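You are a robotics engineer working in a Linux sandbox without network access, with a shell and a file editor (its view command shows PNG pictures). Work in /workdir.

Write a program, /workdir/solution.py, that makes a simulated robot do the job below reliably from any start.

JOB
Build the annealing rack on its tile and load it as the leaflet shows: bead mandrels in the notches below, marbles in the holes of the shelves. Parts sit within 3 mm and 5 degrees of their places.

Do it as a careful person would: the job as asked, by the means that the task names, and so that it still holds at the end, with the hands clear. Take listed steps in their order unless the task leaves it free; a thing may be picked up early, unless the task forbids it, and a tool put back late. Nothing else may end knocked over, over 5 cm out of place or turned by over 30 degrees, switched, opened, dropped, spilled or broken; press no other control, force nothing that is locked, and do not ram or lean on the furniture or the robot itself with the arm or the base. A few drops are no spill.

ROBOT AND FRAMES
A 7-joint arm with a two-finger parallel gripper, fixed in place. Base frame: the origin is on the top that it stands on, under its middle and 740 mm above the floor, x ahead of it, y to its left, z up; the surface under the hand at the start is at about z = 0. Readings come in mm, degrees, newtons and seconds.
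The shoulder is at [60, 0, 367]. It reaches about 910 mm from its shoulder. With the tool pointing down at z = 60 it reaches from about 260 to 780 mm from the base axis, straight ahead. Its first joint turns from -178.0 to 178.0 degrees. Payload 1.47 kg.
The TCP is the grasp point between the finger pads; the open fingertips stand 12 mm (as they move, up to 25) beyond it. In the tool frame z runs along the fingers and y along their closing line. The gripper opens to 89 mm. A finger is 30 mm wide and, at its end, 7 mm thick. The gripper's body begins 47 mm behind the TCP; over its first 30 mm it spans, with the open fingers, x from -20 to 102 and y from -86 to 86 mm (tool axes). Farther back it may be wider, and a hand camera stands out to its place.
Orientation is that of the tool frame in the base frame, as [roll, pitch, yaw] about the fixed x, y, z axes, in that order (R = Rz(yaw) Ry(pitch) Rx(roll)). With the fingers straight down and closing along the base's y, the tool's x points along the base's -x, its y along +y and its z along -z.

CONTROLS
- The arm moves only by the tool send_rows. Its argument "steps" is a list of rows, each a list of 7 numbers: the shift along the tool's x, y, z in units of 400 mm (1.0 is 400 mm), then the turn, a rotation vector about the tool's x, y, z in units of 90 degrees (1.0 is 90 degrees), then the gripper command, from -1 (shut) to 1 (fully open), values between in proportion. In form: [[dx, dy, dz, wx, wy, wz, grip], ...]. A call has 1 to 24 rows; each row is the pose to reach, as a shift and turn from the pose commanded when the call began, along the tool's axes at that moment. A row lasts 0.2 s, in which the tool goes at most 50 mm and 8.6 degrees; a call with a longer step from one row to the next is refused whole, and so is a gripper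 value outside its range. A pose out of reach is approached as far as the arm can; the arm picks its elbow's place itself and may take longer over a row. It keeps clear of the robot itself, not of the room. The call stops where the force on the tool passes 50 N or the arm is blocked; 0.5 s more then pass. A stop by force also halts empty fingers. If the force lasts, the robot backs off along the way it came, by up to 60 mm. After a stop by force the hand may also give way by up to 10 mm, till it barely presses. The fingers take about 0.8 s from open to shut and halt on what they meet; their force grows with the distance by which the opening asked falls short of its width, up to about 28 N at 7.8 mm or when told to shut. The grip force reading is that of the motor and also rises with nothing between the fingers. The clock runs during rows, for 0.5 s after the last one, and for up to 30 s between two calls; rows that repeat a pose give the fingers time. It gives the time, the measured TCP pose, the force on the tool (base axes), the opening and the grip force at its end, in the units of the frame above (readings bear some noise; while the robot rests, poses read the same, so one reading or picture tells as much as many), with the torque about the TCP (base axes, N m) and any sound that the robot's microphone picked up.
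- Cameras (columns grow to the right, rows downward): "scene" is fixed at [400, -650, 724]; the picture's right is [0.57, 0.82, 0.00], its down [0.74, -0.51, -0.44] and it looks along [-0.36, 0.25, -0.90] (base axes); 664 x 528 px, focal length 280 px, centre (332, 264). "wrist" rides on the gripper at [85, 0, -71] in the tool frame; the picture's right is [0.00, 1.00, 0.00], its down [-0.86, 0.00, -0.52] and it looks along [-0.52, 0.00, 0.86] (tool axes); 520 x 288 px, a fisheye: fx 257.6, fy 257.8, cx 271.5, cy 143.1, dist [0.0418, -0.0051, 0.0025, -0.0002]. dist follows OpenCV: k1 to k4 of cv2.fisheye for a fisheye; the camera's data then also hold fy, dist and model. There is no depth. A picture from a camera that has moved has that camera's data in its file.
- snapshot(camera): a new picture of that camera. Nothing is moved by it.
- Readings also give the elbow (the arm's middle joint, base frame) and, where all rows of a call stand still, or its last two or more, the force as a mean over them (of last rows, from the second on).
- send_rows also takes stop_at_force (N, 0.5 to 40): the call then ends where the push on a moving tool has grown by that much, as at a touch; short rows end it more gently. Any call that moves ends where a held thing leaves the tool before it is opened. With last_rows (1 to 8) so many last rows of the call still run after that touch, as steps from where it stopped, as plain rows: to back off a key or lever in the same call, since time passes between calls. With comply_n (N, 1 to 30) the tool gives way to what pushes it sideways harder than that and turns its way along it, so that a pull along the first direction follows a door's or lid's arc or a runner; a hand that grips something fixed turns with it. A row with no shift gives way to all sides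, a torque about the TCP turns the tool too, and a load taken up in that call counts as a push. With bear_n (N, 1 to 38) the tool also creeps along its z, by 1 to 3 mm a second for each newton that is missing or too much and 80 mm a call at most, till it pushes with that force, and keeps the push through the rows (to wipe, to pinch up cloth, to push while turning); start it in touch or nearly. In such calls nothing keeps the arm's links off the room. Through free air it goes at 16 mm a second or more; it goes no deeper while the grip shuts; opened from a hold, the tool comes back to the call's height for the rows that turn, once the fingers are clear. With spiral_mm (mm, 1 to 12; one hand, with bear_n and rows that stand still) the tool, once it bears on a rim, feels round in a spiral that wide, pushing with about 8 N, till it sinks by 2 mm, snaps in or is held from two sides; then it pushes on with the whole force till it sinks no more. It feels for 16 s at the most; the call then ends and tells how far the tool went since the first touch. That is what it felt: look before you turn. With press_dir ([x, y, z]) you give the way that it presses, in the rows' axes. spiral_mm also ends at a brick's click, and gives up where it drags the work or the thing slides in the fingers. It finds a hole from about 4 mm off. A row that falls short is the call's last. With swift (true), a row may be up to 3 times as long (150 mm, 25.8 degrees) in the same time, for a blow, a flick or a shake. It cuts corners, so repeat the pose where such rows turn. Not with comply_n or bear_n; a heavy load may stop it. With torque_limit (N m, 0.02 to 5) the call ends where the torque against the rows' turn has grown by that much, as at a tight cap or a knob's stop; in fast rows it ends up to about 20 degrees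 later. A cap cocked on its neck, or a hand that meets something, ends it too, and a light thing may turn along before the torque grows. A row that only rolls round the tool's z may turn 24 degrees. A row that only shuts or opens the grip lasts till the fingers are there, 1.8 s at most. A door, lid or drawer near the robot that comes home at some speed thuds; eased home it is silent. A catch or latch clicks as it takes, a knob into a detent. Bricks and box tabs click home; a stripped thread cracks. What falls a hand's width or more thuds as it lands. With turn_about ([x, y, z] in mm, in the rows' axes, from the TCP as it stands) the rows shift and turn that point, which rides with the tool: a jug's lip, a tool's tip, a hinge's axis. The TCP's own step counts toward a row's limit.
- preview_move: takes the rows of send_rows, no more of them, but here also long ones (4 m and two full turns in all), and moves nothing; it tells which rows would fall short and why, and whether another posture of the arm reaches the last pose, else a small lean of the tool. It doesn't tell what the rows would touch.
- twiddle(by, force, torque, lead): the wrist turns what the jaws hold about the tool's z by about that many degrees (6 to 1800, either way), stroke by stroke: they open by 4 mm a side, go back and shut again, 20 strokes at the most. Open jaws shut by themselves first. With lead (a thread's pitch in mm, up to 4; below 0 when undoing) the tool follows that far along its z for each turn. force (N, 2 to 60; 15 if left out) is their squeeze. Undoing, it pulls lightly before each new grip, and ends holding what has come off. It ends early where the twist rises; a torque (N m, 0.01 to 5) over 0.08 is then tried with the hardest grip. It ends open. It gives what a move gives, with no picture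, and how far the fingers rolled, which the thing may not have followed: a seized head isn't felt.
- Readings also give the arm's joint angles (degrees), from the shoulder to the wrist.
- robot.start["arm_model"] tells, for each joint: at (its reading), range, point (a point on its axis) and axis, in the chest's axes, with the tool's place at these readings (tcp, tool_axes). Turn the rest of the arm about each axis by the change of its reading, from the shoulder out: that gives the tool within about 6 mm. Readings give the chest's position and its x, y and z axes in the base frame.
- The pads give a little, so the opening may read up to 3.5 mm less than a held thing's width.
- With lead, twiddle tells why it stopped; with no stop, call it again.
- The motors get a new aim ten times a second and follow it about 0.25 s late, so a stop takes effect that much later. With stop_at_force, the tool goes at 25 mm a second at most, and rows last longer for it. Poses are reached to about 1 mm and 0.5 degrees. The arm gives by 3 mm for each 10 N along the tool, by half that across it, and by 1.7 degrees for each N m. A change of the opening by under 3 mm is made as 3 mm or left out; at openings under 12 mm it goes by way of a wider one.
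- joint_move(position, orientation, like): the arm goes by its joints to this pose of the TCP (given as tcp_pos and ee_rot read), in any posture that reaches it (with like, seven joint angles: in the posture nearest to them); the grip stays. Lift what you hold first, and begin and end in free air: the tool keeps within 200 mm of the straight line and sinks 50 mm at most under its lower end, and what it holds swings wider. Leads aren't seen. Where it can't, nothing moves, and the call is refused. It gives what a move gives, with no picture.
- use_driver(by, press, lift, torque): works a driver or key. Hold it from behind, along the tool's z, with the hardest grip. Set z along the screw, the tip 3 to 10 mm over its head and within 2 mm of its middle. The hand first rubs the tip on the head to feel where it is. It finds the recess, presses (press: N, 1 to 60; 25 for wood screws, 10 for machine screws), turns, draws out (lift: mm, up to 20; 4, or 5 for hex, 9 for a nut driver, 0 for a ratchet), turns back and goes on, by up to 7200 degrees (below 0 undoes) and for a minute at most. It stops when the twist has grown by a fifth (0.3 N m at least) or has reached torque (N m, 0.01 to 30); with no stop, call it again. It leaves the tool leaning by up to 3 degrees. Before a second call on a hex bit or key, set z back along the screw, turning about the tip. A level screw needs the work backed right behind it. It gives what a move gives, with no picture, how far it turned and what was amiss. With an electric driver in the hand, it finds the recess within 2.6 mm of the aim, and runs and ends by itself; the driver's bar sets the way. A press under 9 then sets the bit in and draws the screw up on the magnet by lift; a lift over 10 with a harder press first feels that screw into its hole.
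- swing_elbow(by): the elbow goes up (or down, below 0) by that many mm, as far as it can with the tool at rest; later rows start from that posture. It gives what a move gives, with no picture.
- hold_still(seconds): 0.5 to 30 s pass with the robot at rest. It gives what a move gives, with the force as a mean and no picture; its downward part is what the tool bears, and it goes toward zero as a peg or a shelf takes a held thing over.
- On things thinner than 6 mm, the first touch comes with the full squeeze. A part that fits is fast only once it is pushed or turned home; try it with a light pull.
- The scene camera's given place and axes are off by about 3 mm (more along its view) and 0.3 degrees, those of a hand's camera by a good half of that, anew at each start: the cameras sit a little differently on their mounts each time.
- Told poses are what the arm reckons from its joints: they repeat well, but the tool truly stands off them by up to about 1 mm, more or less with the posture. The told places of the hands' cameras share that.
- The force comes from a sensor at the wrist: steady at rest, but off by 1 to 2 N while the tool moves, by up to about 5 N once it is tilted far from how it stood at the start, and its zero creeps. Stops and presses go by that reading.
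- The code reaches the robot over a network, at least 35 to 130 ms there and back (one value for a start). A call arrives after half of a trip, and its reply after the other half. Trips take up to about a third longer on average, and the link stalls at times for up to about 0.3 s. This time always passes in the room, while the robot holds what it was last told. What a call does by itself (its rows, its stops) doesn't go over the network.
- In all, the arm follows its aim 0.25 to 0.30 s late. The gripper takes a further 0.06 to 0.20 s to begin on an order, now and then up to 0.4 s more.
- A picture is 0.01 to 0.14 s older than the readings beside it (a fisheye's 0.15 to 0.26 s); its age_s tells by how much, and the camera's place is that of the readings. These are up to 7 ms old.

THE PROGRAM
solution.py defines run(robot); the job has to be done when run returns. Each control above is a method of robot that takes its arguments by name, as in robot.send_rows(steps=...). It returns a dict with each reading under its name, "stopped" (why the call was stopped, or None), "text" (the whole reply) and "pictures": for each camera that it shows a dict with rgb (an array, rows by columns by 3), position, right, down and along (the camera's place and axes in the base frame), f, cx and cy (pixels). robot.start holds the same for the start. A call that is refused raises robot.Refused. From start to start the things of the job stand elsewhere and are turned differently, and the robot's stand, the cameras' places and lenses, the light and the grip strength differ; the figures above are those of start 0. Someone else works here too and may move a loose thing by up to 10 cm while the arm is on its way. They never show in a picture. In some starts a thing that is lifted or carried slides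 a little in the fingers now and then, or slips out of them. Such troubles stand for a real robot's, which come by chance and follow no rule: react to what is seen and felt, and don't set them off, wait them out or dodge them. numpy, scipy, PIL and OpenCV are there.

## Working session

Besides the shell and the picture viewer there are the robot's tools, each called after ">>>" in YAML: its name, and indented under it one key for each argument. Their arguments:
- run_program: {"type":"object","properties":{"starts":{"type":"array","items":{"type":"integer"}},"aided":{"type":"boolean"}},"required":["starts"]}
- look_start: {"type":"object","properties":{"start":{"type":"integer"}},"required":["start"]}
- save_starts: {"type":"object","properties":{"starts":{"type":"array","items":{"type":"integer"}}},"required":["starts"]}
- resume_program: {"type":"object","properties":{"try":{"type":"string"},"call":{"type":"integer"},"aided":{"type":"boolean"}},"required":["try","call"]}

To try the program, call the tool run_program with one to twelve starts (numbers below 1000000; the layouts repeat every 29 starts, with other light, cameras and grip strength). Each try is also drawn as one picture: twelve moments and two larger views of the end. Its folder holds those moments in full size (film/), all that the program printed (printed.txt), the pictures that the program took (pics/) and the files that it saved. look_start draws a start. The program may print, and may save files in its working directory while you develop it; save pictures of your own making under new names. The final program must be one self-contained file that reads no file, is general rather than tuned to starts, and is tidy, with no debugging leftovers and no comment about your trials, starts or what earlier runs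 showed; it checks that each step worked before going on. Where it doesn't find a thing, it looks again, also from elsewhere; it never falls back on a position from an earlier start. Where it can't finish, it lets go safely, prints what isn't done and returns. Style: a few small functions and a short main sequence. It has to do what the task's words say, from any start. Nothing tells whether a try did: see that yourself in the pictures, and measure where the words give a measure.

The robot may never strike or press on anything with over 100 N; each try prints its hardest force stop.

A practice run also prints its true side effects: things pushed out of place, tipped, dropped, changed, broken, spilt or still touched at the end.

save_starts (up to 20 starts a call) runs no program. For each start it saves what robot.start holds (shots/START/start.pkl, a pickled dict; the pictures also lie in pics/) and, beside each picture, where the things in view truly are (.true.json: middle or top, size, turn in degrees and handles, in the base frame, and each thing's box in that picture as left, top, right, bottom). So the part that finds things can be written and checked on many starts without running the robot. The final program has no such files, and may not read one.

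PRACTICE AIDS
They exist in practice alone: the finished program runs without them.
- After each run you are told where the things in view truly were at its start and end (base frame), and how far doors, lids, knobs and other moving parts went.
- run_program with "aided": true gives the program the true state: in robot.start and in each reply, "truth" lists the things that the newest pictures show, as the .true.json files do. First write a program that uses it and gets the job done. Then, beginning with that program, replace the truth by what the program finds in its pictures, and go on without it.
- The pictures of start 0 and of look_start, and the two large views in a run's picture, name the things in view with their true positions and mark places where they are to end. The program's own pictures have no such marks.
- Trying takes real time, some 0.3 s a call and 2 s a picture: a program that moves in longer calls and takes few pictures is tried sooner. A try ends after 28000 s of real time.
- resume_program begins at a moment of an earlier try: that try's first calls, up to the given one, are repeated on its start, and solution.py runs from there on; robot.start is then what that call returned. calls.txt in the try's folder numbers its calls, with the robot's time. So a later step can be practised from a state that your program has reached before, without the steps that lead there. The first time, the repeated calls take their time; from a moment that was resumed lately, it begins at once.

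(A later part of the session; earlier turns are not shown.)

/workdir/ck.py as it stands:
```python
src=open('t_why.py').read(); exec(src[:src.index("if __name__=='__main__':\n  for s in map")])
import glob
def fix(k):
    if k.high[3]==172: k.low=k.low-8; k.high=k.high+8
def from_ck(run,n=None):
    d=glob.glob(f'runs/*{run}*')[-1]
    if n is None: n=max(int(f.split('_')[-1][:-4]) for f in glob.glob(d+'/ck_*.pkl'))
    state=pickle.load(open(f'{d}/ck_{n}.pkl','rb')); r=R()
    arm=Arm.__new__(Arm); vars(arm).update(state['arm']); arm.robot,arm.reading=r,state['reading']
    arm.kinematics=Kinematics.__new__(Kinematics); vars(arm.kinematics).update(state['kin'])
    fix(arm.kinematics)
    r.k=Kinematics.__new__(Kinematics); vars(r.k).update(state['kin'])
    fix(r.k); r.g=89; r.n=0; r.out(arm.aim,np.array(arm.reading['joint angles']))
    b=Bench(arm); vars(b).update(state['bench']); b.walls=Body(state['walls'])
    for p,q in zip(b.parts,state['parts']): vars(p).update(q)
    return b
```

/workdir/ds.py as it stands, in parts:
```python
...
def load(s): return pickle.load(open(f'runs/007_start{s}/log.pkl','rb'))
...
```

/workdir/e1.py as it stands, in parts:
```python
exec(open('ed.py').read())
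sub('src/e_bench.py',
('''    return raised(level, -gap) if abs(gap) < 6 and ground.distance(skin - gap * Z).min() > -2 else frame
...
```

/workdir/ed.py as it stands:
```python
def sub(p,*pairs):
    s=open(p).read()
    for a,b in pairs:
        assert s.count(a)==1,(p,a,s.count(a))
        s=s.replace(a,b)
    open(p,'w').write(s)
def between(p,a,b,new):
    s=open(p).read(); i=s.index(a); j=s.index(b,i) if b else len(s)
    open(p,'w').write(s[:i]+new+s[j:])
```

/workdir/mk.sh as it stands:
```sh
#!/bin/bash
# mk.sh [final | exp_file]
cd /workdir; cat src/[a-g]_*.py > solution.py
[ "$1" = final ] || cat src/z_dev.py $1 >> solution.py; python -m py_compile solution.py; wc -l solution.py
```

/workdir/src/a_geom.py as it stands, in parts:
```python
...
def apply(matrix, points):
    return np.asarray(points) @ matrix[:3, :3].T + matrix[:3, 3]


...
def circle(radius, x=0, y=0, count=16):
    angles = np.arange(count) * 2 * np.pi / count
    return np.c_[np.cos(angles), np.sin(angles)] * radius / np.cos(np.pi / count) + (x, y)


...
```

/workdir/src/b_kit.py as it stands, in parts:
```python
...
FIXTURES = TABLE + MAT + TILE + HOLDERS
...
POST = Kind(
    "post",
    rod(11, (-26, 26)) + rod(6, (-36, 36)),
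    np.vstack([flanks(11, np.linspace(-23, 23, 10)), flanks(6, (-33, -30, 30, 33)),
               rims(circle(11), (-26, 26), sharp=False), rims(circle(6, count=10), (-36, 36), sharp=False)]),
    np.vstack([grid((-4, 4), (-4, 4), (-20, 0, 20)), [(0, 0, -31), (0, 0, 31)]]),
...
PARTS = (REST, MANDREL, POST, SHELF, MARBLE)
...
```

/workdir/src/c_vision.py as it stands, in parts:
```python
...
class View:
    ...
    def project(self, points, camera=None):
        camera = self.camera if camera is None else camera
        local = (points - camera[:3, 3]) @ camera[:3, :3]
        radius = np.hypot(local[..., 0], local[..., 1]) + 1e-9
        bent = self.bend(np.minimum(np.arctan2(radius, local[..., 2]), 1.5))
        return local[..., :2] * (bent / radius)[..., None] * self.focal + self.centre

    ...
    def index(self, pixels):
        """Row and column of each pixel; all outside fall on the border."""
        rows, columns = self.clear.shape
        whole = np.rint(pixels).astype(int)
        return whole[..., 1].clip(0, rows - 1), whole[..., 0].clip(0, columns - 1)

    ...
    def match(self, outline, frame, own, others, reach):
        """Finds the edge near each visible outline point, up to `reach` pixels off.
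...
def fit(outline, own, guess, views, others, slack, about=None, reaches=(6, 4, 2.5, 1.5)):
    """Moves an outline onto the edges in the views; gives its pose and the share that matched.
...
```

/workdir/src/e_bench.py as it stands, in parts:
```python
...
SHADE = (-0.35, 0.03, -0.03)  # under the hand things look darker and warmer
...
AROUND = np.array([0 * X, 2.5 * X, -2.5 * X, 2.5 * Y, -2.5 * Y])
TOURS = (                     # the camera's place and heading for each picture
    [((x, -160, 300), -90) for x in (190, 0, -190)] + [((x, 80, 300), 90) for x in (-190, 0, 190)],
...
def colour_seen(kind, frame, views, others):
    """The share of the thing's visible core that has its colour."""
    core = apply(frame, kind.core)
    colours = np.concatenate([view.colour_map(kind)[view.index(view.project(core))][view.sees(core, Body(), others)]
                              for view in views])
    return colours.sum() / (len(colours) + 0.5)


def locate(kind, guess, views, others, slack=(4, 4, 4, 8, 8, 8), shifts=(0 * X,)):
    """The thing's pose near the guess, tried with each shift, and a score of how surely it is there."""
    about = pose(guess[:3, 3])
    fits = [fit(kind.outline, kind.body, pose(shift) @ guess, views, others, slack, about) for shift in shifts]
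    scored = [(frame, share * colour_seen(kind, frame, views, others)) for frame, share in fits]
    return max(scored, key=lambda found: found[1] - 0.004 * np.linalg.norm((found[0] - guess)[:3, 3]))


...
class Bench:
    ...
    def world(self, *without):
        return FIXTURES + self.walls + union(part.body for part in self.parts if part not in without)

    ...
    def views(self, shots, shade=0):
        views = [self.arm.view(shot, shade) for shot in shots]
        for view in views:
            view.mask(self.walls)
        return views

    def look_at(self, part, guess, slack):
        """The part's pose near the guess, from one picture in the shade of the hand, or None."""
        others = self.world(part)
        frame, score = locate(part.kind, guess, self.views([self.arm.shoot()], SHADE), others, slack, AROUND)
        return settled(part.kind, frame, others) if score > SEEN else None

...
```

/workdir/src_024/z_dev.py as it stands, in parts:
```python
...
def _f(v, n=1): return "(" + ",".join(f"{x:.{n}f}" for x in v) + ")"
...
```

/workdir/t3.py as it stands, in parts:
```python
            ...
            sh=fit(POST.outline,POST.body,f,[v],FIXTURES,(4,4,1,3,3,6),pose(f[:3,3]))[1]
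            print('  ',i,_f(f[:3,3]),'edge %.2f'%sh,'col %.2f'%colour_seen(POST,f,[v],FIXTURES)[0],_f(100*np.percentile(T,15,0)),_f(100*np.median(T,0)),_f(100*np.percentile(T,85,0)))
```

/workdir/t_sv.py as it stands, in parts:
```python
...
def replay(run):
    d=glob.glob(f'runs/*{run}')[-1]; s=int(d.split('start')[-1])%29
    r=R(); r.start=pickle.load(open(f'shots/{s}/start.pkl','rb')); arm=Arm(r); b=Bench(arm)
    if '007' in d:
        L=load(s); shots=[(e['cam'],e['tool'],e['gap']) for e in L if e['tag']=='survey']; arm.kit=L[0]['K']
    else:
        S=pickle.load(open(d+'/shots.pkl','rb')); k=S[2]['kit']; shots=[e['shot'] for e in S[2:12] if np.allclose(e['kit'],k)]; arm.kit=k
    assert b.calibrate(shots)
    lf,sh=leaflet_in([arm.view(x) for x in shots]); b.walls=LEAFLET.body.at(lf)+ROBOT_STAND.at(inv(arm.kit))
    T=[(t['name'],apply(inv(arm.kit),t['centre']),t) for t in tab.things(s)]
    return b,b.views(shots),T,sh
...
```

>>> run_program:
  starts: [122,130,136,144,129,127]
  aided: false

```text
start 122: the program ran to its end; ended at 836 s after 502 calls; force stops 0; side effects: none; picture: runs/026_start122/film.png
truly, at the start (base frame, mm): notched mandrel rest middle [257.0, -706.0, 35.0], turned 180.0 degrees; narrow kiln shelf middle [277.0, -768.0, 32.0], turned 180.0 degrees; notched mandrel rest middle [257.0, -274.0, 35.0], turned 180.0 degrees; narrow kiln shelf middle [277.0, -212.0, 32.0], turned 180.0 degrees; kiln post middle [278.0, -652.0, 50.0], turned 118.0 degrees; sea swirl marble middle [402.0, -656.0, 37.0], turned 90.0 degrees; bead mandrel middle [417.0, -560.0, 33.0], turned 90.0 degrees; kiln post middle [276.0, -344.0, 50.0], turned -98.0 degrees; sea swirl marble middle [402.0, -324.0, 37.0], turned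 90.0 degrees; bead mandrel middle [417.0, -420.0, 33.0], turned 90.0 degrees; kiln post middle [100.0, -586.0, 11.0], turned -105.0 degrees; sea swirl marble middle [342.0, -656.0, 37.0], turned 90.0 degrees; bead mandrel middle [367.0, -560.0, 33.0], turned 90.0 degrees; kiln post middle [90.0, -236.0, 11.0], turned 90.0 degrees; sea swirl marble middle [342.0, -324.0, 37.0], turned 90.0 degrees; bead mandrel middle [367.0, -420.0, 33.0], turned 90.0 degrees
truly, at the end (base frame, mm): notched mandrel rest middle [277.0, -491.0, 37.0], turned 90.0 degrees; narrow kiln shelf middle [277.0, -492.0, 88.0], turned 90.0 degrees; narrow kiln shelf middle [197.0, -491.0, 88.0], turned 90.0 degrees; kiln post middle [197.0, -400.0, 56.0], turned 89.0 degrees; sea swirl marble middle [277.0, -456.0, 105.0], turned 151.0 degrees; bead mandrel middle [238.0, -510.0, 46.0], turned -180.0 degrees; kiln post middle [198.0, -582.0, 56.0], turned -142.0 degrees; sea swirl marble middle [197.0, -527.0, 105.0], turned 54.0 degrees; bead mandrel middle [238.0, -437.0, 46.0], turned 180.0 degrees; kiln post middle [277.0, -582.0, 56.0], turned -86.0 degrees; sea swirl marble middle [277.0, -528.0, 105.0], turned 78.0 degrees; bead mandrel middle [238.0, -545.0, 46.0], turned 180.0 degrees; kiln post middle [277.0, -400.0, 56.0], turned 161.0 degrees; sea swirl marble middle [197.0, -455.0, 105.0], turned 104.0 degrees; bead mandrel middle [237.0, -473.0, 46.0], turned 180.0 degrees; rack tile middle [237.0, -491.0, 22.0], turned 90.0 degrees
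The rack is built and loaded.

start 130: the program ran to its end; ended at 778 s after 508 calls; force stops 0; side effects: none; picture: runs/026_start130/film.png
truly, at the start (base frame, mm): notched mandrel rest middle [716.0, -282.0, 35.0], turned -135.0 degrees; narrow kiln shelf middle [774.0, -312.0, 32.0], turned -135.0 degrees; notched mandrel rest middle [411.0, 23.0, 35.0], turned -135.0 degrees; narrow kiln shelf middle [381.0, 81.0, 32.0], turned -135.0 degrees; kiln post middle [804.0, -191.0, 50.0], turned 40.0 degrees; sea swirl marble middle [784.0, -144.0, 37.0], turned 135.0 degrees; bead mandrel middle [726.0, -65.0, 33.0], turned 135.0 degrees; kiln post middle [514.0, -361.0, 11.0], turned -131.0 degrees; sea swirl marble middle [549.0, 91.0, 37.0], turned 135.0 degrees; bead mandrel middle [627.0, 33.0, 33.0], turned 135.0 degrees; kiln post middle [859.0, -184.0, 50.0], turned -169.0 degrees; sea swirl marble middle [741.0, -186.0, 37.0], turned 135.0 degrees; bead mandrel middle [691.0, -101.0, 33.0], turned 135.0 degrees; kiln post middle [322.0, -108.0, 11.0], turned 120.0 degrees; sea swirl marble middle [506.0, 48.0, 37.0], turned 135.0 degrees; bead mandrel middle [592.0, -2.0, 33.0], turned 135.0 degrees
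truly, at the end (base frame, mm): notched mandrel rest middle [578.0, -116.0, 37.0], turned 135.0 degrees; narrow kiln shelf middle [579.0, -116.0, 88.0], turned 135.0 degrees; notched mandrel rest middle [522.0, -172.0, 37.0], turned 135.0 degrees; narrow kiln shelf middle [522.0, -172.0, 88.0], turned 135.0 degrees; kiln post middle [586.0, -236.0, 56.0], turned 9.0 degrees; sea swirl marble middle [554.0, -90.0, 105.0], turned -164.0 degrees; bead mandrel middle [564.0, -156.0, 46.0], turned -135.0 degrees; kiln post middle [643.0, -179.0, 56.0], turned 127.0 degrees; sea swirl marble middle [496.0, -146.0, 105.0], turned 104.0 degrees; bead mandrel middle [512.0, -105.0, 46.0], turned -135.0 degrees; kiln post middle [458.0, -108.0, 56.0], turned 131.0 degrees; sea swirl marble middle [548.0, -197.0, 105.0], turned 136.0 degrees; bead mandrel middle [589.0, -181.0, 46.0], turned -135.0 degrees; kiln post middle [514.0, -51.0, 56.0], turned -45.0 degrees; sea swirl marble middle [604.0, -141.0, 105.0], turned 156.0 degrees; bead mandrel middle [538.0, -131.0, 46.0], turned -135.0 degrees
The rack is built and loaded.

start 136: the program ran to its end; ended at 916 s after 555 calls; force stops 0; side effects: none; picture: runs/026_start136/film.png
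truly, at the start (base frame, mm): notched mandrel rest middle [257.0, -706.0, 35.0], turned 180.0 degrees; narrow kiln shelf middle [277.0, -768.0, 32.0], turned 180.0 degrees; notched mandrel rest middle [257.0, -274.0, 35.0], turned 180.0 degrees; narrow kiln shelf middle [277.0, -212.0, 32.0], turned 180.0 degrees; kiln post middle [263.0, -336.0, 50.0], turned -69.0 degrees; sea swirl marble middle [402.0, -656.0, 37.0], turned 90.0 degrees; bead mandrel middle [417.0, -560.0, 33.0], turned 90.0 degrees; kiln post middle [94.0, -284.0, 11.0], turned -88.0 degrees; sea swirl marble middle [402.0, -324.0, 37.0], turned 90.0 degrees; bead mandrel middle [417.0, -420.0, 33.0], turned 90.0 degrees; kiln post middle [99.0, -579.0, 11.0], turned 89.0 degrees; sea swirl marble middle [342.0, -656.0, 37.0], turned 90.0 degrees; bead mandrel middle [367.0, -560.0, 33.0], turned 90.0 degrees; kiln post middle [328.0, -399.0, 50.0], turned -99.0 degrees; sea swirl marble middle [342.0, -324.0, 37.0], turned 90.0 degrees; bead mandrel middle [367.0, -420.0, 33.0], turned 90.0 degrees
truly, at the end (base frame, mm): notched mandrel rest middle [277.0, -490.0, 37.0], turned 90.0 degrees; narrow kiln shelf middle [278.0, -490.0, 88.0], turned 90.0 degrees; narrow kiln shelf middle [197.0, -491.0, 88.0], turned 90.0 degrees; kiln post middle [197.0, -400.0, 56.0], turned -114.0 degrees; sea swirl marble middle [278.0, -454.0, 105.0], turned 150.0 degrees; bead mandrel middle [238.0, -509.0, 46.0], turned -180.0 degrees; kiln post middle [277.0, -581.0, 56.0], turned 50.0 degrees; sea swirl marble middle [198.0, -527.0, 105.0], turned 60.0 degrees; bead mandrel middle [238.0, -473.0, 46.0], turned -180.0 degrees; kiln post middle [277.0, -400.0, 56.0], turned 138.0 degrees; sea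 swirl marble middle [278.0, -526.0, 105.0], turned 89.0 degrees; bead mandrel middle [238.0, -545.0, 46.0], turned -180.0 degrees; kiln post middle [197.0, -581.0, 56.0], turned -144.0 degrees; sea swirl marble middle [197.0, -455.0, 105.0], turned 108.0 degrees; bead mandrel middle [237.0, -436.0, 46.0], turned -180.0 degrees; rack tile middle [237.0, -490.0, 22.0], turned 90.0 degrees
The rack is built and loaded.

start 144: the program ran to its end; ended at 691 s after 451 calls; force stops 0; side effects: none; picture: runs/026_start144/film.png
truly, at the start (base frame, mm): notched mandrel rest middle [257.0, -606.0, 35.0], turned 180.0 degrees; narrow kiln shelf middle [277.0, -668.0, 32.0], turned 180.0 degrees; notched mandrel rest middle [257.0, -174.0, 35.0], turned 180.0 degrees; narrow kiln shelf middle [277.0, -112.0, 32.0], turned 180.0 degrees; kiln post middle [453.0, -333.0, 50.0], turned 9.0 degrees; sea swirl marble middle [402.0, -556.0, 37.0], turned 90.0 degrees; bead mandrel middle [417.0, -460.0, 33.0], turned 90.0 degrees; kiln post middle [290.0, -246.0, 50.0], turned 35.0 degrees; sea swirl marble middle [402.0, -224.0, 37.0], turned 90.0 degrees; bead mandrel middle [417.0, -320.0, 33.0], turned 90.0 degrees; kiln post middle [147.0, -538.0, 50.0], turned 171.0 degrees; sea swirl marble middle [342.0, -556.0, 37.0], turned 90.0 degrees; bead mandrel middle [367.0, -460.0, 33.0], turned 90.0 degrees; kiln post middle [145.0, -196.0, 50.0], turned -146.0 degrees; sea swirl marble middle [342.0, -224.0, 37.0], turned 90.0 degrees; bead mandrel middle [367.0, -320.0, 33.0], turned 90.0 degrees
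truly, at the end (base frame, mm): narrow kiln shelf middle [198.0, -391.0, 88.0], turned 90.0 degrees; notched mandrel rest middle [277.0, -391.0, 37.0], turned 90.0 degrees; narrow kiln shelf middle [278.0, -391.0, 88.0], turned 90.0 degrees; kiln post middle [198.0, -299.0, 56.0], turned -52.0 degrees; sea swirl marble middle [278.0, -427.0, 105.0], turned 89.0 degrees; bead mandrel middle [238.0, -409.0, 46.0], turned 180.0 degrees; kiln post middle [277.0, -481.0, 56.0], turned -10.0 degrees; sea swirl marble middle [198.0, -355.0, 105.0], turned 59.0 degrees; bead mandrel middle [238.0, -336.0, 46.0], turned 180.0 degrees; kiln post middle [197.0, -482.0, 56.0], turned 155.0 degrees; sea swirl marble middle [198.0, -427.0, 105.0], turned 91.0 degrees; bead mandrel middle [238.0, -445.0, 46.0], turned 180.0 degrees; kiln post middle [277.0, -299.0, 56.0], turned -175.0 degrees; sea swirl marble middle [278.0, -355.0, 105.0], turned 44.0 degrees; bead mandrel middle [237.0, -373.0, 46.0], turned 180.0 degrees; rack tile middle [237.0, -390.0, 22.0], turned 90.0 degrees
The rack is built and loaded.

start 129: the program ran to its end; ended at 955 s after 554 calls; force stops 0; side effects: none; picture: runs/026_start129/film.png
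truly, at the start (base frame, mm): notched mandrel rest middle [798.0, -188.0, 32.0], turned 108.0 degrees; narrow kiln shelf middle [704.0, -312.0, 32.0], turned -135.0 degrees; notched mandrel rest middle [340.0, 23.0, 35.0], turned -135.0 degrees; narrow kiln shelf middle [310.0, 81.0, 32.0], turned -135.0 degrees; kiln post middle [314.0, -184.0, 11.0], turned 139.0 degrees; sea swirl marble middle [713.0, -144.0, 37.0], turned 135.0 degrees; bead mandrel middle [656.0, -65.0, 33.0], turned 135.0 degrees; kiln post middle [294.0, -117.0, 36.0], turned -43.0 degrees; sea swirl marble middle [478.0, 91.0, 37.0], turned 135.0 degrees; bead mandrel middle [556.0, 33.0, 33.0], turned 135.0 degrees; kiln post middle [600.0, -134.0, 50.0], turned -129.0 degrees; sea swirl marble middle [670.0, -186.0, 37.0], turned 135.0 degrees; bead mandrel middle [620.0, -101.0, 33.0], turned 135.0 degrees; kiln post middle [197.0, -69.0, 11.0], turned -47.0 degrees; sea swirl marble middle [436.0, 48.0, 37.0], turned 135.0 degrees; bead mandrel middle [521.0, -2.0, 33.0], turned 135.0 degrees
truly, at the end (base frame, mm): notched mandrel rest middle [508.0, -115.0, 37.0], turned 135.0 degrees; narrow kiln shelf middle [450.0, -172.0, 88.0], turned 135.0 degrees; narrow kiln shelf middle [506.0, -114.0, 88.0], turned 135.0 degrees; kiln post middle [571.0, -179.0, 56.0], turned -94.0 degrees; sea swirl marble middle [425.0, -146.0, 105.0], turned 137.0 degrees; bead mandrel middle [467.0, -131.0, 46.0], turned -135.0 degrees; kiln post middle [386.0, -108.0, 56.0], turned -57.0 degrees; sea swirl marble middle [532.0, -140.0, 105.0], turned 102.0 degrees; bead mandrel middle [493.0, -156.0, 46.0], turned -135.0 degrees; kiln post middle [515.0, -236.0, 56.0], turned -157.0 degrees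; sea swirl marble middle [476.0, -197.0, 105.0], turned 122.0 degrees; bead mandrel middle [442.0, -105.0, 46.0], turned -135.0 degrees; kiln post middle [442.0, -50.0, 56.0], turned 35.0 degrees; sea swirl marble middle [481.0, -89.0, 105.0], turned 155.0 degrees; bead mandrel middle [518.0, -182.0, 46.0], turned -135.0 degrees; rack tile middle [479.0, -143.0, 22.0], turned 135.0 degrees
Setback: the post did not stay where it was put
The rack is built and loaded.

start 127: the program ran to its end; ended at 846 s after 523 calls; force stops 0; side effects: none; picture: runs/026_start127/film.png
truly, at the start (base frame, mm): notched mandrel rest middle [755.0, -41.0, 32.0], turned 140.0 degrees; narrow kiln shelf middle [774.0, -312.0, 32.0], turned -135.0 degrees; notched mandrel rest middle [411.0, 23.0, 35.0], turned -135.0 degrees; narrow kiln shelf middle [381.0, 81.0, 32.0], turned -135.0 degrees; kiln post middle [684.0, -249.0, 50.0], turned 14.0 degrees; sea swirl marble middle [784.0, -144.0, 37.0], turned 135.0 degrees; bead mandrel middle [726.0, -65.0, 33.0], turned 135.0 degrees; kiln post middle [456.0, -42.0, 50.0], turned 78.0 degrees; sea swirl marble middle [549.0, 91.0, 37.0], turned 135.0 degrees; bead mandrel middle [627.0, 33.0, 33.0], turned 135.0 degrees; kiln post middle [735.0, -263.0, 53.0], turned 83.0 degrees; sea swirl marble middle [741.0, -186.0, 37.0], turned 135.0 degrees; bead mandrel middle [691.0, -101.0, 33.0], turned 135.0 degrees; kiln post middle [383.0, -169.0, 11.0], turned -43.0 degrees; sea swirl marble middle [506.0, 48.0, 37.0], turned 135.0 degrees; bead mandrel middle [592.0, -2.0, 33.0], turned 135.0 degrees
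truly, at the end (base frame, mm): narrow kiln shelf middle [579.0, -116.0, 88.0], turned 135.0 degrees; notched mandrel rest middle [578.0, -116.0, 37.0], turned 135.0 degrees; narrow kiln shelf middle [522.0, -172.0, 88.0], turned 135.0 degrees; kiln post middle [586.0, -236.0, 56.0], turned -13.0 degrees; sea swirl marble middle [553.0, -90.0, 105.0], turned -165.0 degrees; bead mandrel middle [563.0, -157.0, 46.0], turned -135.0 degrees; kiln post middle [457.0, -108.0, 56.0], turned 34.0 degrees; sea swirl marble middle [496.0, -147.0, 105.0], turned 108.0 degrees; bead mandrel middle [512.0, -105.0, 46.0], turned -136.0 degrees; kiln post middle [643.0, -180.0, 56.0], turned 99.0 degrees; sea swirl marble middle [548.0, -198.0, 105.0], turned 136.0 degrees; bead mandrel middle [588.0, -182.0, 46.0], turned -135.0 degrees; kiln post middle [514.0, -51.0, 56.0], turned 126.0 degrees; sea swirl marble middle [604.0, -141.0, 105.0], turned 150.0 degrees; bead mandrel middle [538.0, -131.0, 46.0], turned -135.0 degrees; rack tile middle [550.0, -143.0, 22.0], turned 135.0 degrees
Setback: the fingers met something at the post
The rack is built and loaded.
```

```bash
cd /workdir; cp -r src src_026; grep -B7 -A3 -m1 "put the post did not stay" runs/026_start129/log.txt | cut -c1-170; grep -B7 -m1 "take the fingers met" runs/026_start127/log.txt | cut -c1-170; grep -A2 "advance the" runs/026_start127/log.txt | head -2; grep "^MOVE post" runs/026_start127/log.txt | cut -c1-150
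```

```text
    t543 move (398.4,-186.3,32.6)hd-95 ln-16 err (-0.0,-0.8,2.3) (-0.1,0.3,0.1) F (-0.8,0.5,5.3) gap 22.0  
    lowered 0.9 F (-0.8,0.5,5.3)
    jaws 40 39.7 0.1 F (0.1,-0.7,0.3)
    t547 move (398.3,-186.2,87.6)hd-95 ln-16 err (-0.0,0.2,0.1) (-0.1,0.2,0.2) F (0.0,-0.7,0.0) gap 39.7  
    jaws 89 88.7 0.0 F (0.1,-0.6,0.0)
    shot 43
    locate post (402.2,-170.0,10.5) d (2.2,-0.0,0.1) (1.2,-0.1,-0.8) score 0.19 shot 43
  !! put the post did not stay where it was put
    t553 move (398.2,-186.2,142.6)hd-95 ln-16 err (-0.0,0.3,0.3) (-0.1,0.2,0.2) F (0.0,-0.6,0.1) gap 88.7  
    jaws 89 88.7 0.0 F (0.1,-0.5,0.1)
  !! advance the post did not stay where it was put
MOVE post (-216,-47,52) -> (-91,-40,56) w 22 cost 1.2 (-215.4,-46.5,78.6)hd-165 ln1 (-91.0,-40.0,82.3)hd180 ln0 cpu 54
    t360 travel (-215.6,-46.0,133.6)hd-165 ln1 via z134 [-22, 71, 0, 38, 0, 70, 8]
    shot 32
    locate post (-215.1,-45.6,52.5) d (0.7,1.3,0.1) (1.2,-1.5,0.2) score 0.46 shot 32
    jaws 40 40.0 0.1 F (1.1,-0.1,0.3)
    t364 move (-215.4,-45.9,118.8)hd-165 ln-1 err (0.8,2.3,-0.0) (0.0,0.4,-0.2) F (0.7,-0.6,0.1) gap 40.0  
    t368 move (-215.5,-45.8,78.8)hd-165 ln-1 err (0.4,3.4,-0.0) (-0.0,0.6,-0.2) F (1.3,-0.6,0.4) gap 40.0  
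  !! take the fingers met something at the post
  !! advance the fingers met something at the post
    t374 travel (-174.3,-22.1,149.7)hd-150 ln25 via z150 [-24, 40, 2, 101, 7, 14, -14]
MOVE post (-170,-20,50) -> (-91,40,56) w 22 cost 0.2 (-169.9,-19.6,76.3)hd-150 ln-0 (-91.0,40.0,82.3)hd180 ln0 cpu 52
MOVE post (138,-6,50) -> (91,40,56) w 22 cost 0.4 (137.6,-5.7,76.3)hd-135 ln0 (91.0,40.0,82.3)hd180 ln0 cpu 53
MOVE post (-216,-47,52) -> (-91,-40,56) w 22 cost 1.2 (-215.4,-46.5,78.6)hd-165 ln1 (-91.0,-40.0,82.3)hd180 ln0 cpu 54
MOVE post (-216,-47,52) -> (-91,-40,56) w 22 cost 1.7 (-212.0,-47.4,77.9)hd165 ln15 (-87.3,-40.0,81.8)hd180 ln15 cpu 81
MOVE post (100,137,13) -> (440,-170,10) w 22 cost 8.1 (100.4,126.4,34.2)hd-88 ln-1 (438.9,-179.9,32.2)hd-96 ln0 cpu 88
MOVE post (439,-170,11) -> (380,-30,36) w 22 cost 16.6 (436.6,-195.5,30.5)hd-96 ln-45 (398.4,-36.4,61.5)hd161 ln45 cpu 91
MOVE post (381,-30,36) -> (91,-40,56) w 22 cost 1.6 (379.7,-33.9,61.8)hd-109 ln-15 (87.3,-40.0,81.8)hd180 ln-15 cpu 93
```

```bash
cd /workdir && export OMP_NUM_THREADS=1 OPENBLAS_NUM_THREADS=1 && cat > /tmp/q.py <<'E'
exec(open('ck.py').read())
import re
ims=[]
for d in sorted(glob.glob('runs/0[12][0-9]_start*')):
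    if int(d[5:8])<19 or not os.path.exists(d+'/log.txt') or not os.path.exists(d+'/shots.pkl'): continue
    hits=[(m[1],float(m[2]),int(m[3])) for m in re.finditer(r'locate (\w+) .*score ([\d.]+) shot (\d+)',open(d+'/log.txt').read()) if float(m[2])<0.36]
    if not hits: continue
    S=pickle.load(open(d+'/shots.pkl','rb')); b=from_ck(d[5:]); arm=b.arm
    for name,sc,n in hits:
        e=S[n]; kind=[k for k in PARTS if k.name==name][0]; f=[x for x in e['fits'] if x[0]==name][0][1]
        arm.kit,arm.mount,arm.white=e['kit'],e['mount'],e['white']; out=[]
        for sh in (0,1,2,3):
            V=b.views([e['shot']],np.array(SHADE)*sh); out.append(colour_seen(kind,f,V,FIXTURES))
        V=b.views([e['shot']]); v=V[0]; t=np.median(v.tones[v.index(v.project(apply(f,kind.core)))],0)
        es=fit(kind.outline,kind.body,f,V,FIXTURES,(1,)*6)[1]
        print(d[5:],n,name,sc,'edge %.2f'%es,'col',_f(out,2),'tone',_f(t*100),_f(f[:3,3]))
E
python /tmp/q.py
```

```text
019_start33 32 post 0.26 edge 0.66 col (0.31,0.82,0.86,0.86) tone (-50,11,-7) (-148,-21,50)
019_start44 47 post 0.22 edge 0.25 col (0.88,0.97,0.97,0.60) tone (-46,-2,7) (438,-171,10)
019_start46 29 post 0.32 edge 0.68 col (0.40,0.85,0.85,0.85) tone (-50,10,-7) (-166,-55,51)
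023_start58 44 post 0.29 edge 0.31 col (0.97,0.97,0.97,0.83) tone (-35,1,3) (-438,-151,10)
023_start85 36 post 0.29 edge 0.69 col (0.41,0.42,0.42,0.42) tone (-44,5,-4) (-220,98,50)
023_start85 65 post 0.21 edge 0.33 col (0.57,0.61,0.72,0.38) tone (-43,-3,6) (163,-48,50)
023_start85 76 post 0.12 edge 0.35 col (0.24,0.35,0.35,0.35) tone (-19,7,-7) (380,-151,36)
025_start100 26 post 0.01 edge 0.16 col (0.00,0.07,0.63,0.26) tone (-119,-3,12) (-78,-92,50)
025_start100 47 post 0.28 edge 0.62 col (0.17,0.46,0.63,0.61) tone (-31,10,-9) (380,-171,36)
025_start101 40 post 0.33 edge 0.31 col (0.94,0.97,0.97,0.78) tone (-33,0,5) (183,137,11)
025_start115 69 post 0.0 edge 0.07 col (0.00,0.00,0.38,0.19) tone (-129,-2,13) (56,-217,50)
025_start115 99 post 0.0 edge 0.12 col (0.00,0.00,0.00,0.00) tone (4,-1,6) (120,177,29)
025_start115 122 post 0.08 edge 0.29 col (0.21,0.28,0.28,0.28) tone (-118,50,-33) (-27,61,55)
026_start129 43 post 0.19 edge 0.20 col (0.87,0.97,0.97,0.95) tone (-47,-0,6) (402,-170,11)
026_start130 37 post 0.34 edge 0.35 col (0.97,0.97,0.97,0.71) tone (-22,0,7) (181,136,11)
```

```bash
cd /workdir && export OMP_NUM_THREADS=1 OPENBLAS_NUM_THREADS=1 && cat > /tmp/q.py <<'E'
exec(open('ck.py').read())
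ims=[]
for run,n in (('026_start129',43),('025_start101',40),('019_start44',47),('023_start58',44),('023_start85',65),('023_start85',76)):
    S=pickle.load(open(f'runs/{run}/shots.pkl','rb')); b=from_ck(run); arm=b.arm; e=S[n]; _,f,g=e['fits'][0]
    arm.kit,arm.mount,arm.white=e['kit'],e['mount'],e['white']; v=b.views([e['shot']],SHADE)[0]
    p,nm_,found,w=v.match(POST.outline,f,POST.body,FIXTURES,2.5); c=v.project(f[:3,3]); K=3
    x0,y0=int(np.clip(c[0]-80,0,360)),int(np.clip(c[1]-70,0,148)); im=cv2.resize(e['shot'][0]['rgb'][y0:y0+140,x0:x0+160,::-1],None,fx=K,fy=K,interpolation=cv2.INTER_CUBIC)
    for q,ww in zip(v.project(apply(f,p)),w): cv2.circle(im,tuple(np.int32((q-(x0,y0)+.5)*K).tolist()),2,(0,int(255*ww),int(255*(1-ww))),-1)
    cv2.putText(im,f'{run} {n}',(5,15),0,0.5,(0,255,255),1); ims.append(im)
cv2.imwrite('v/a.png',np.vstack([np.hstack(ims[:3]),np.hstack(ims[3:])]))
E
python /tmp/q.py
```

```text
(no output)
```

View /workdir/v/a.png

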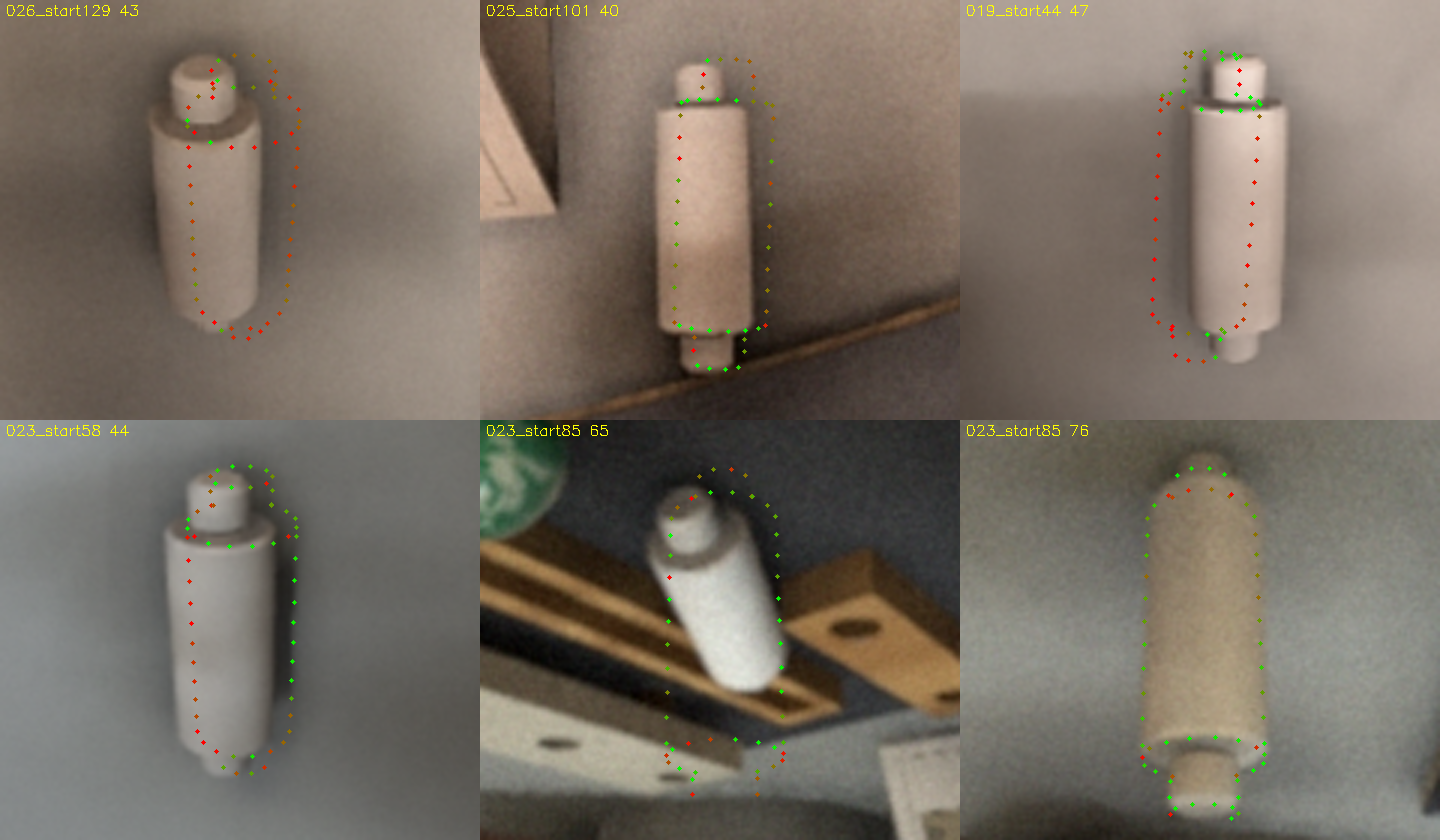

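```bash
cd /workdir && export OMP_NUM_THREADS=1 OPENBLAS_NUM_THREADS=1 && python - <<'E'
from ed import *
sub('src/e_bench.py',
("""TOURS = (""","""WIDE = np.vstack([AROUND, 2.4 * AROUND[1:], 4 * AROUND[1:]])
TOURS = ("""),
("others, slack, AROUND)","others, slack, WIDE)"))
E
cat > /tmp/q.py <<'E'
exec(open('ck.py').read())
import re
tot=0; t0=time.time()
for run in sys.argv[1:]:
    d='runs/'+run; S=pickle.load(open(d+'/shots.pkl','rb')); txt=open(d+'/log.txt').read(); ck=None
    for m in re.finditer(r'^CK (\d+)|locate (\w+) .*score ([\d.]+) shot (\d+)',txt,re.M):
        if m[1]: ck=int(m[1]); b=None; k=0; continue
        if ck is None: continue
        b=b or from_ck(run,ck); arm=b.arm; e=S[int(m[4])]; kind=[x for x in PARTS if x.name==m[2]][0]; _,f0,g=[x for x in e['fits'] if x[0]==m[2]][0]
        if k==0: part=min([p for p in b.parts if p.kind is kind and p.pose is not None],key=lambda p:np.linalg.norm((p.pose-g)[:3,3]))
        V=b.views([e['shot']],SHADE); o=b.world(part); sl=(4,4,1,3,3,6) if k==0 else (3,3,1,3,3,3); k+=1
        f,sc=locate(kind,g,V,o,sl,WIDE); tot+=1
        if np.linalg.norm((f-f0)[:3,3])>0.8: print(run,m[4],m[2],k,m[3],'->%.2f'%sc,_f(g[:3,3]),'old',_f((f0-g)[:3,3],1),'new',_f((f-g)[:3,3],1),flush=True)
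print(tot,'looks %.2fs each'%((time.time()-t0)/tot))
E
(python /tmp/q.py 026_start129 026_start130 026_start122 026_start136 019_start44 025_start115 025_start103 > a.txt 2>&1 & python /tmp/q.py 025_start101 026_start127 026_start144 023_start58 023_start85 025_start100 020_start42 > b.txt 2>&1; wait); cat a.txt b.txt
```

```text
026_start129 43 post 2 0.19 ->0.60 (400,-170,10) old (2.2,-0.0,0.1) new (9.3,-2.5,-0.2)
026_start130 37 post 1 0.34 ->0.69 (186,135,11) old (-4.1,1.0,0.1) new (-8.1,2.6,-0.6)
019_start44 47 post 2 0.22 ->0.55 (440,-170,10) old (-2.4,-0.5,-0.1) new (-9.7,-0.3,-0.0)
025_start115 122 post 1 0.08 ->0.11 (-25,61,55) old (-1.3,0.3,0.1) new (1.8,6.1,-0.0)
250 looks 0.26s each
025_start101 34 post 1 0.52 ->0.58 (440,-170,11) old (0.3,0.7,0.2) new (0.7,3.1,0.1)
025_start101 40 post 1 0.33 ->0.70 (186,135,11) old (-3.1,2.2,0.2) new (-8.0,2.4,-1.0)
026_start127 26 post 1 0.44 ->0.48 (-170,-20,50) old (0.0,0.7,0.0) new (1.1,1.1,-0.2)
026_start144 34 post 2 0.53 ->0.58 (-91,-40,56) old (0.4,0.5,0.1) new (1.5,0.5,-0.3)
023_start58 44 post 2 0.29 ->0.56 (-440,-150,10) old (1.6,-1.2,-0.2) new (6.0,-1.9,-0.2)
023_start85 76 post 2 0.12 ->0.17 (380,-150,36) old (0.2,-0.8,0.1) new (10.5,-0.6,-0.2)
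025_start100 41 post 2 0.46 ->0.48 (440,-170,36) old (-0.1,-3.0,0.2) new (-0.2,-3.8,0.5)
020_start42 115 post 2 0.42 ->0.61 (440,-110,10) old (-4.6,-2.2,-0.1) new (-6.2,-1.0,-0.5)
279 looks 0.26s each
```

```bash
cd /workdir; cat exp/drop.py; ./mk.sh exp/drop.py
```

```text
_RNG = []
_put0 = put
def put(bench, move):
    arm = bench.arm
    if not _RNG:
        _RNG.append(np.random.default_rng(int(arm.robot.start["pictures"]["scene"]["rgb"].sum()))); _RNG.append(0)
    rng = _RNG[0]
    if _RNG[1] < MOST_DROPS and rng.random() < CHANCE.get(move.part.kind.name, 0):
        _RNG[1] += 1
        old, frac = Arm.swing, rng.uniform(*FRAC)
        def swing(self, first, last):
            Arm.swing = old
            old(self, first, first + (last - first) * frac)
            L("DROP", move.part.kind.name, "%.2f" % frac, _p(self.hand @ move.held))
            self.jaws(self.gap + 14); self.robot.hold_still(seconds=3); self.jaws(0)
            T = self.robot.snapshot(camera="scene").get("truth", []); K = inv(self.kit)
            known = [p.pose[:3, 3] for p in bench.parts if p.pose is not None and p is not move.part]
            for t in T:
                c = apply(K, t["centre"])
                if "tile" not in t["name"] and min(np.linalg.norm(c - k) for k in known) > 3: L("DROP truth", t["name"], _f(c, 0), "tilt", t["tilt"])
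            raise Trouble("dropped")
        Arm.swing = swing
    _put0(bench, move)
MOST_DROPS, FRAC = 2, (0.3, 1.0)
CHANCE = dict(rest=0.08, mandrel=0.12, post=0.08, shelf=0.5, marble=0.35)
1768 solution.py
```

```bash
cd /workdir && ls && cat mk.sh && cat exp/drop.py && wc -l solution.py src/*.py
```

```text
__pycache__
a.txt
b.txt
base.py
cams4.pkl
ck.py
col.py
dev.py
ds.py
e1.py
ed.py
exp
g.py
g2.py
lf.py
lg.sh
meas.py
mk.sh
mkb.py
p0.txt
p1.txt
p_old.txt
pics
pl.py
prof.py
q0.txt
q1.txt
rect.py
resume.txt
run.sh
runs
shots
sm.py
solution.py
src
src_020
src_023
src_024
src_026
start0
sv.py
t1.py
t2.py
t3.py
t4.py
t_a.py
t_cal.py
t_col.py
t_dbg.py
t_det.py
t_kit.py
t_lf.py
t_lf2.py
t_m.py
t_mv.py
t_plan.py
t_show.py
t_st.py
t_sv.py
t_w.py
t_why.py
t_z.py
tab.py
v
#!/bin/bash
# mk.sh [final | exp_file]
cd /workdir; cat src/[a-g]_*.py > solution.py
[ "$1" = final ] || cat src/z_dev.py $1 >> solution.py; python -m py_compile solution.py; wc -l solution.py


_RNG = []
_put0 = put
def put(bench, move):
    arm = bench.arm
    if not _RNG:
        _RNG.append(np.random.default_rng(int(arm.robot.start["pictures"]["scene"]["rgb"].sum()))); _RNG.append(0)
    rng = _RNG[0]
    if _RNG[1] < MOST_DROPS and rng.random() < CHANCE.get(move.part.kind.name, 0):
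        _RNG[1] += 1
        old, frac = Arm.swing, rng.uniform(*FRAC)
        def swing(self, first, last):
            Arm.swing = old
            old(self, first, first + (last - first) * frac)
            L("DROP", move.part.kind.name, "%.2f" % frac, _p(self.hand @ move.held))
            self.jaws(self.gap + 14); self.robot.hold_still(seconds=3); self.jaws(0)
            T = self.robot.snapshot(camera="scene").get("truth", []); K = inv(self.kit)
            known = [p.pose[:3, 3] for p in bench.parts if p.pose is not None and p is not move.part]
            for t in T:
                c = apply(K, t["centre"])
                if "tile" not in t["name"] and min(np.linalg.norm(c - k) for k in known) > 3: L("DROP truth", t["name"], _f(c, 0), "tilt", t["tilt"])
            raise Trouble("dropped")
        Arm.swing = swing
    _put0(bench, move)
MOST_DROPS, FRAC = 2, (0.3, 1.0)
CHANCE = dict(rest=0.08, mandrel=0.12, post=0.08, shelf=0.5, marble=0.35)
  1768 solution.py
   188 src/a_geom.py
   219 src/b_kit.py
   324 src/c_vision.py
   232 src/d_arm.py
   245 src/e_bench.py
   223 src/f_plan.py
   204 src/g_job.py
   106 src/z_dev.py
  3509 total
```

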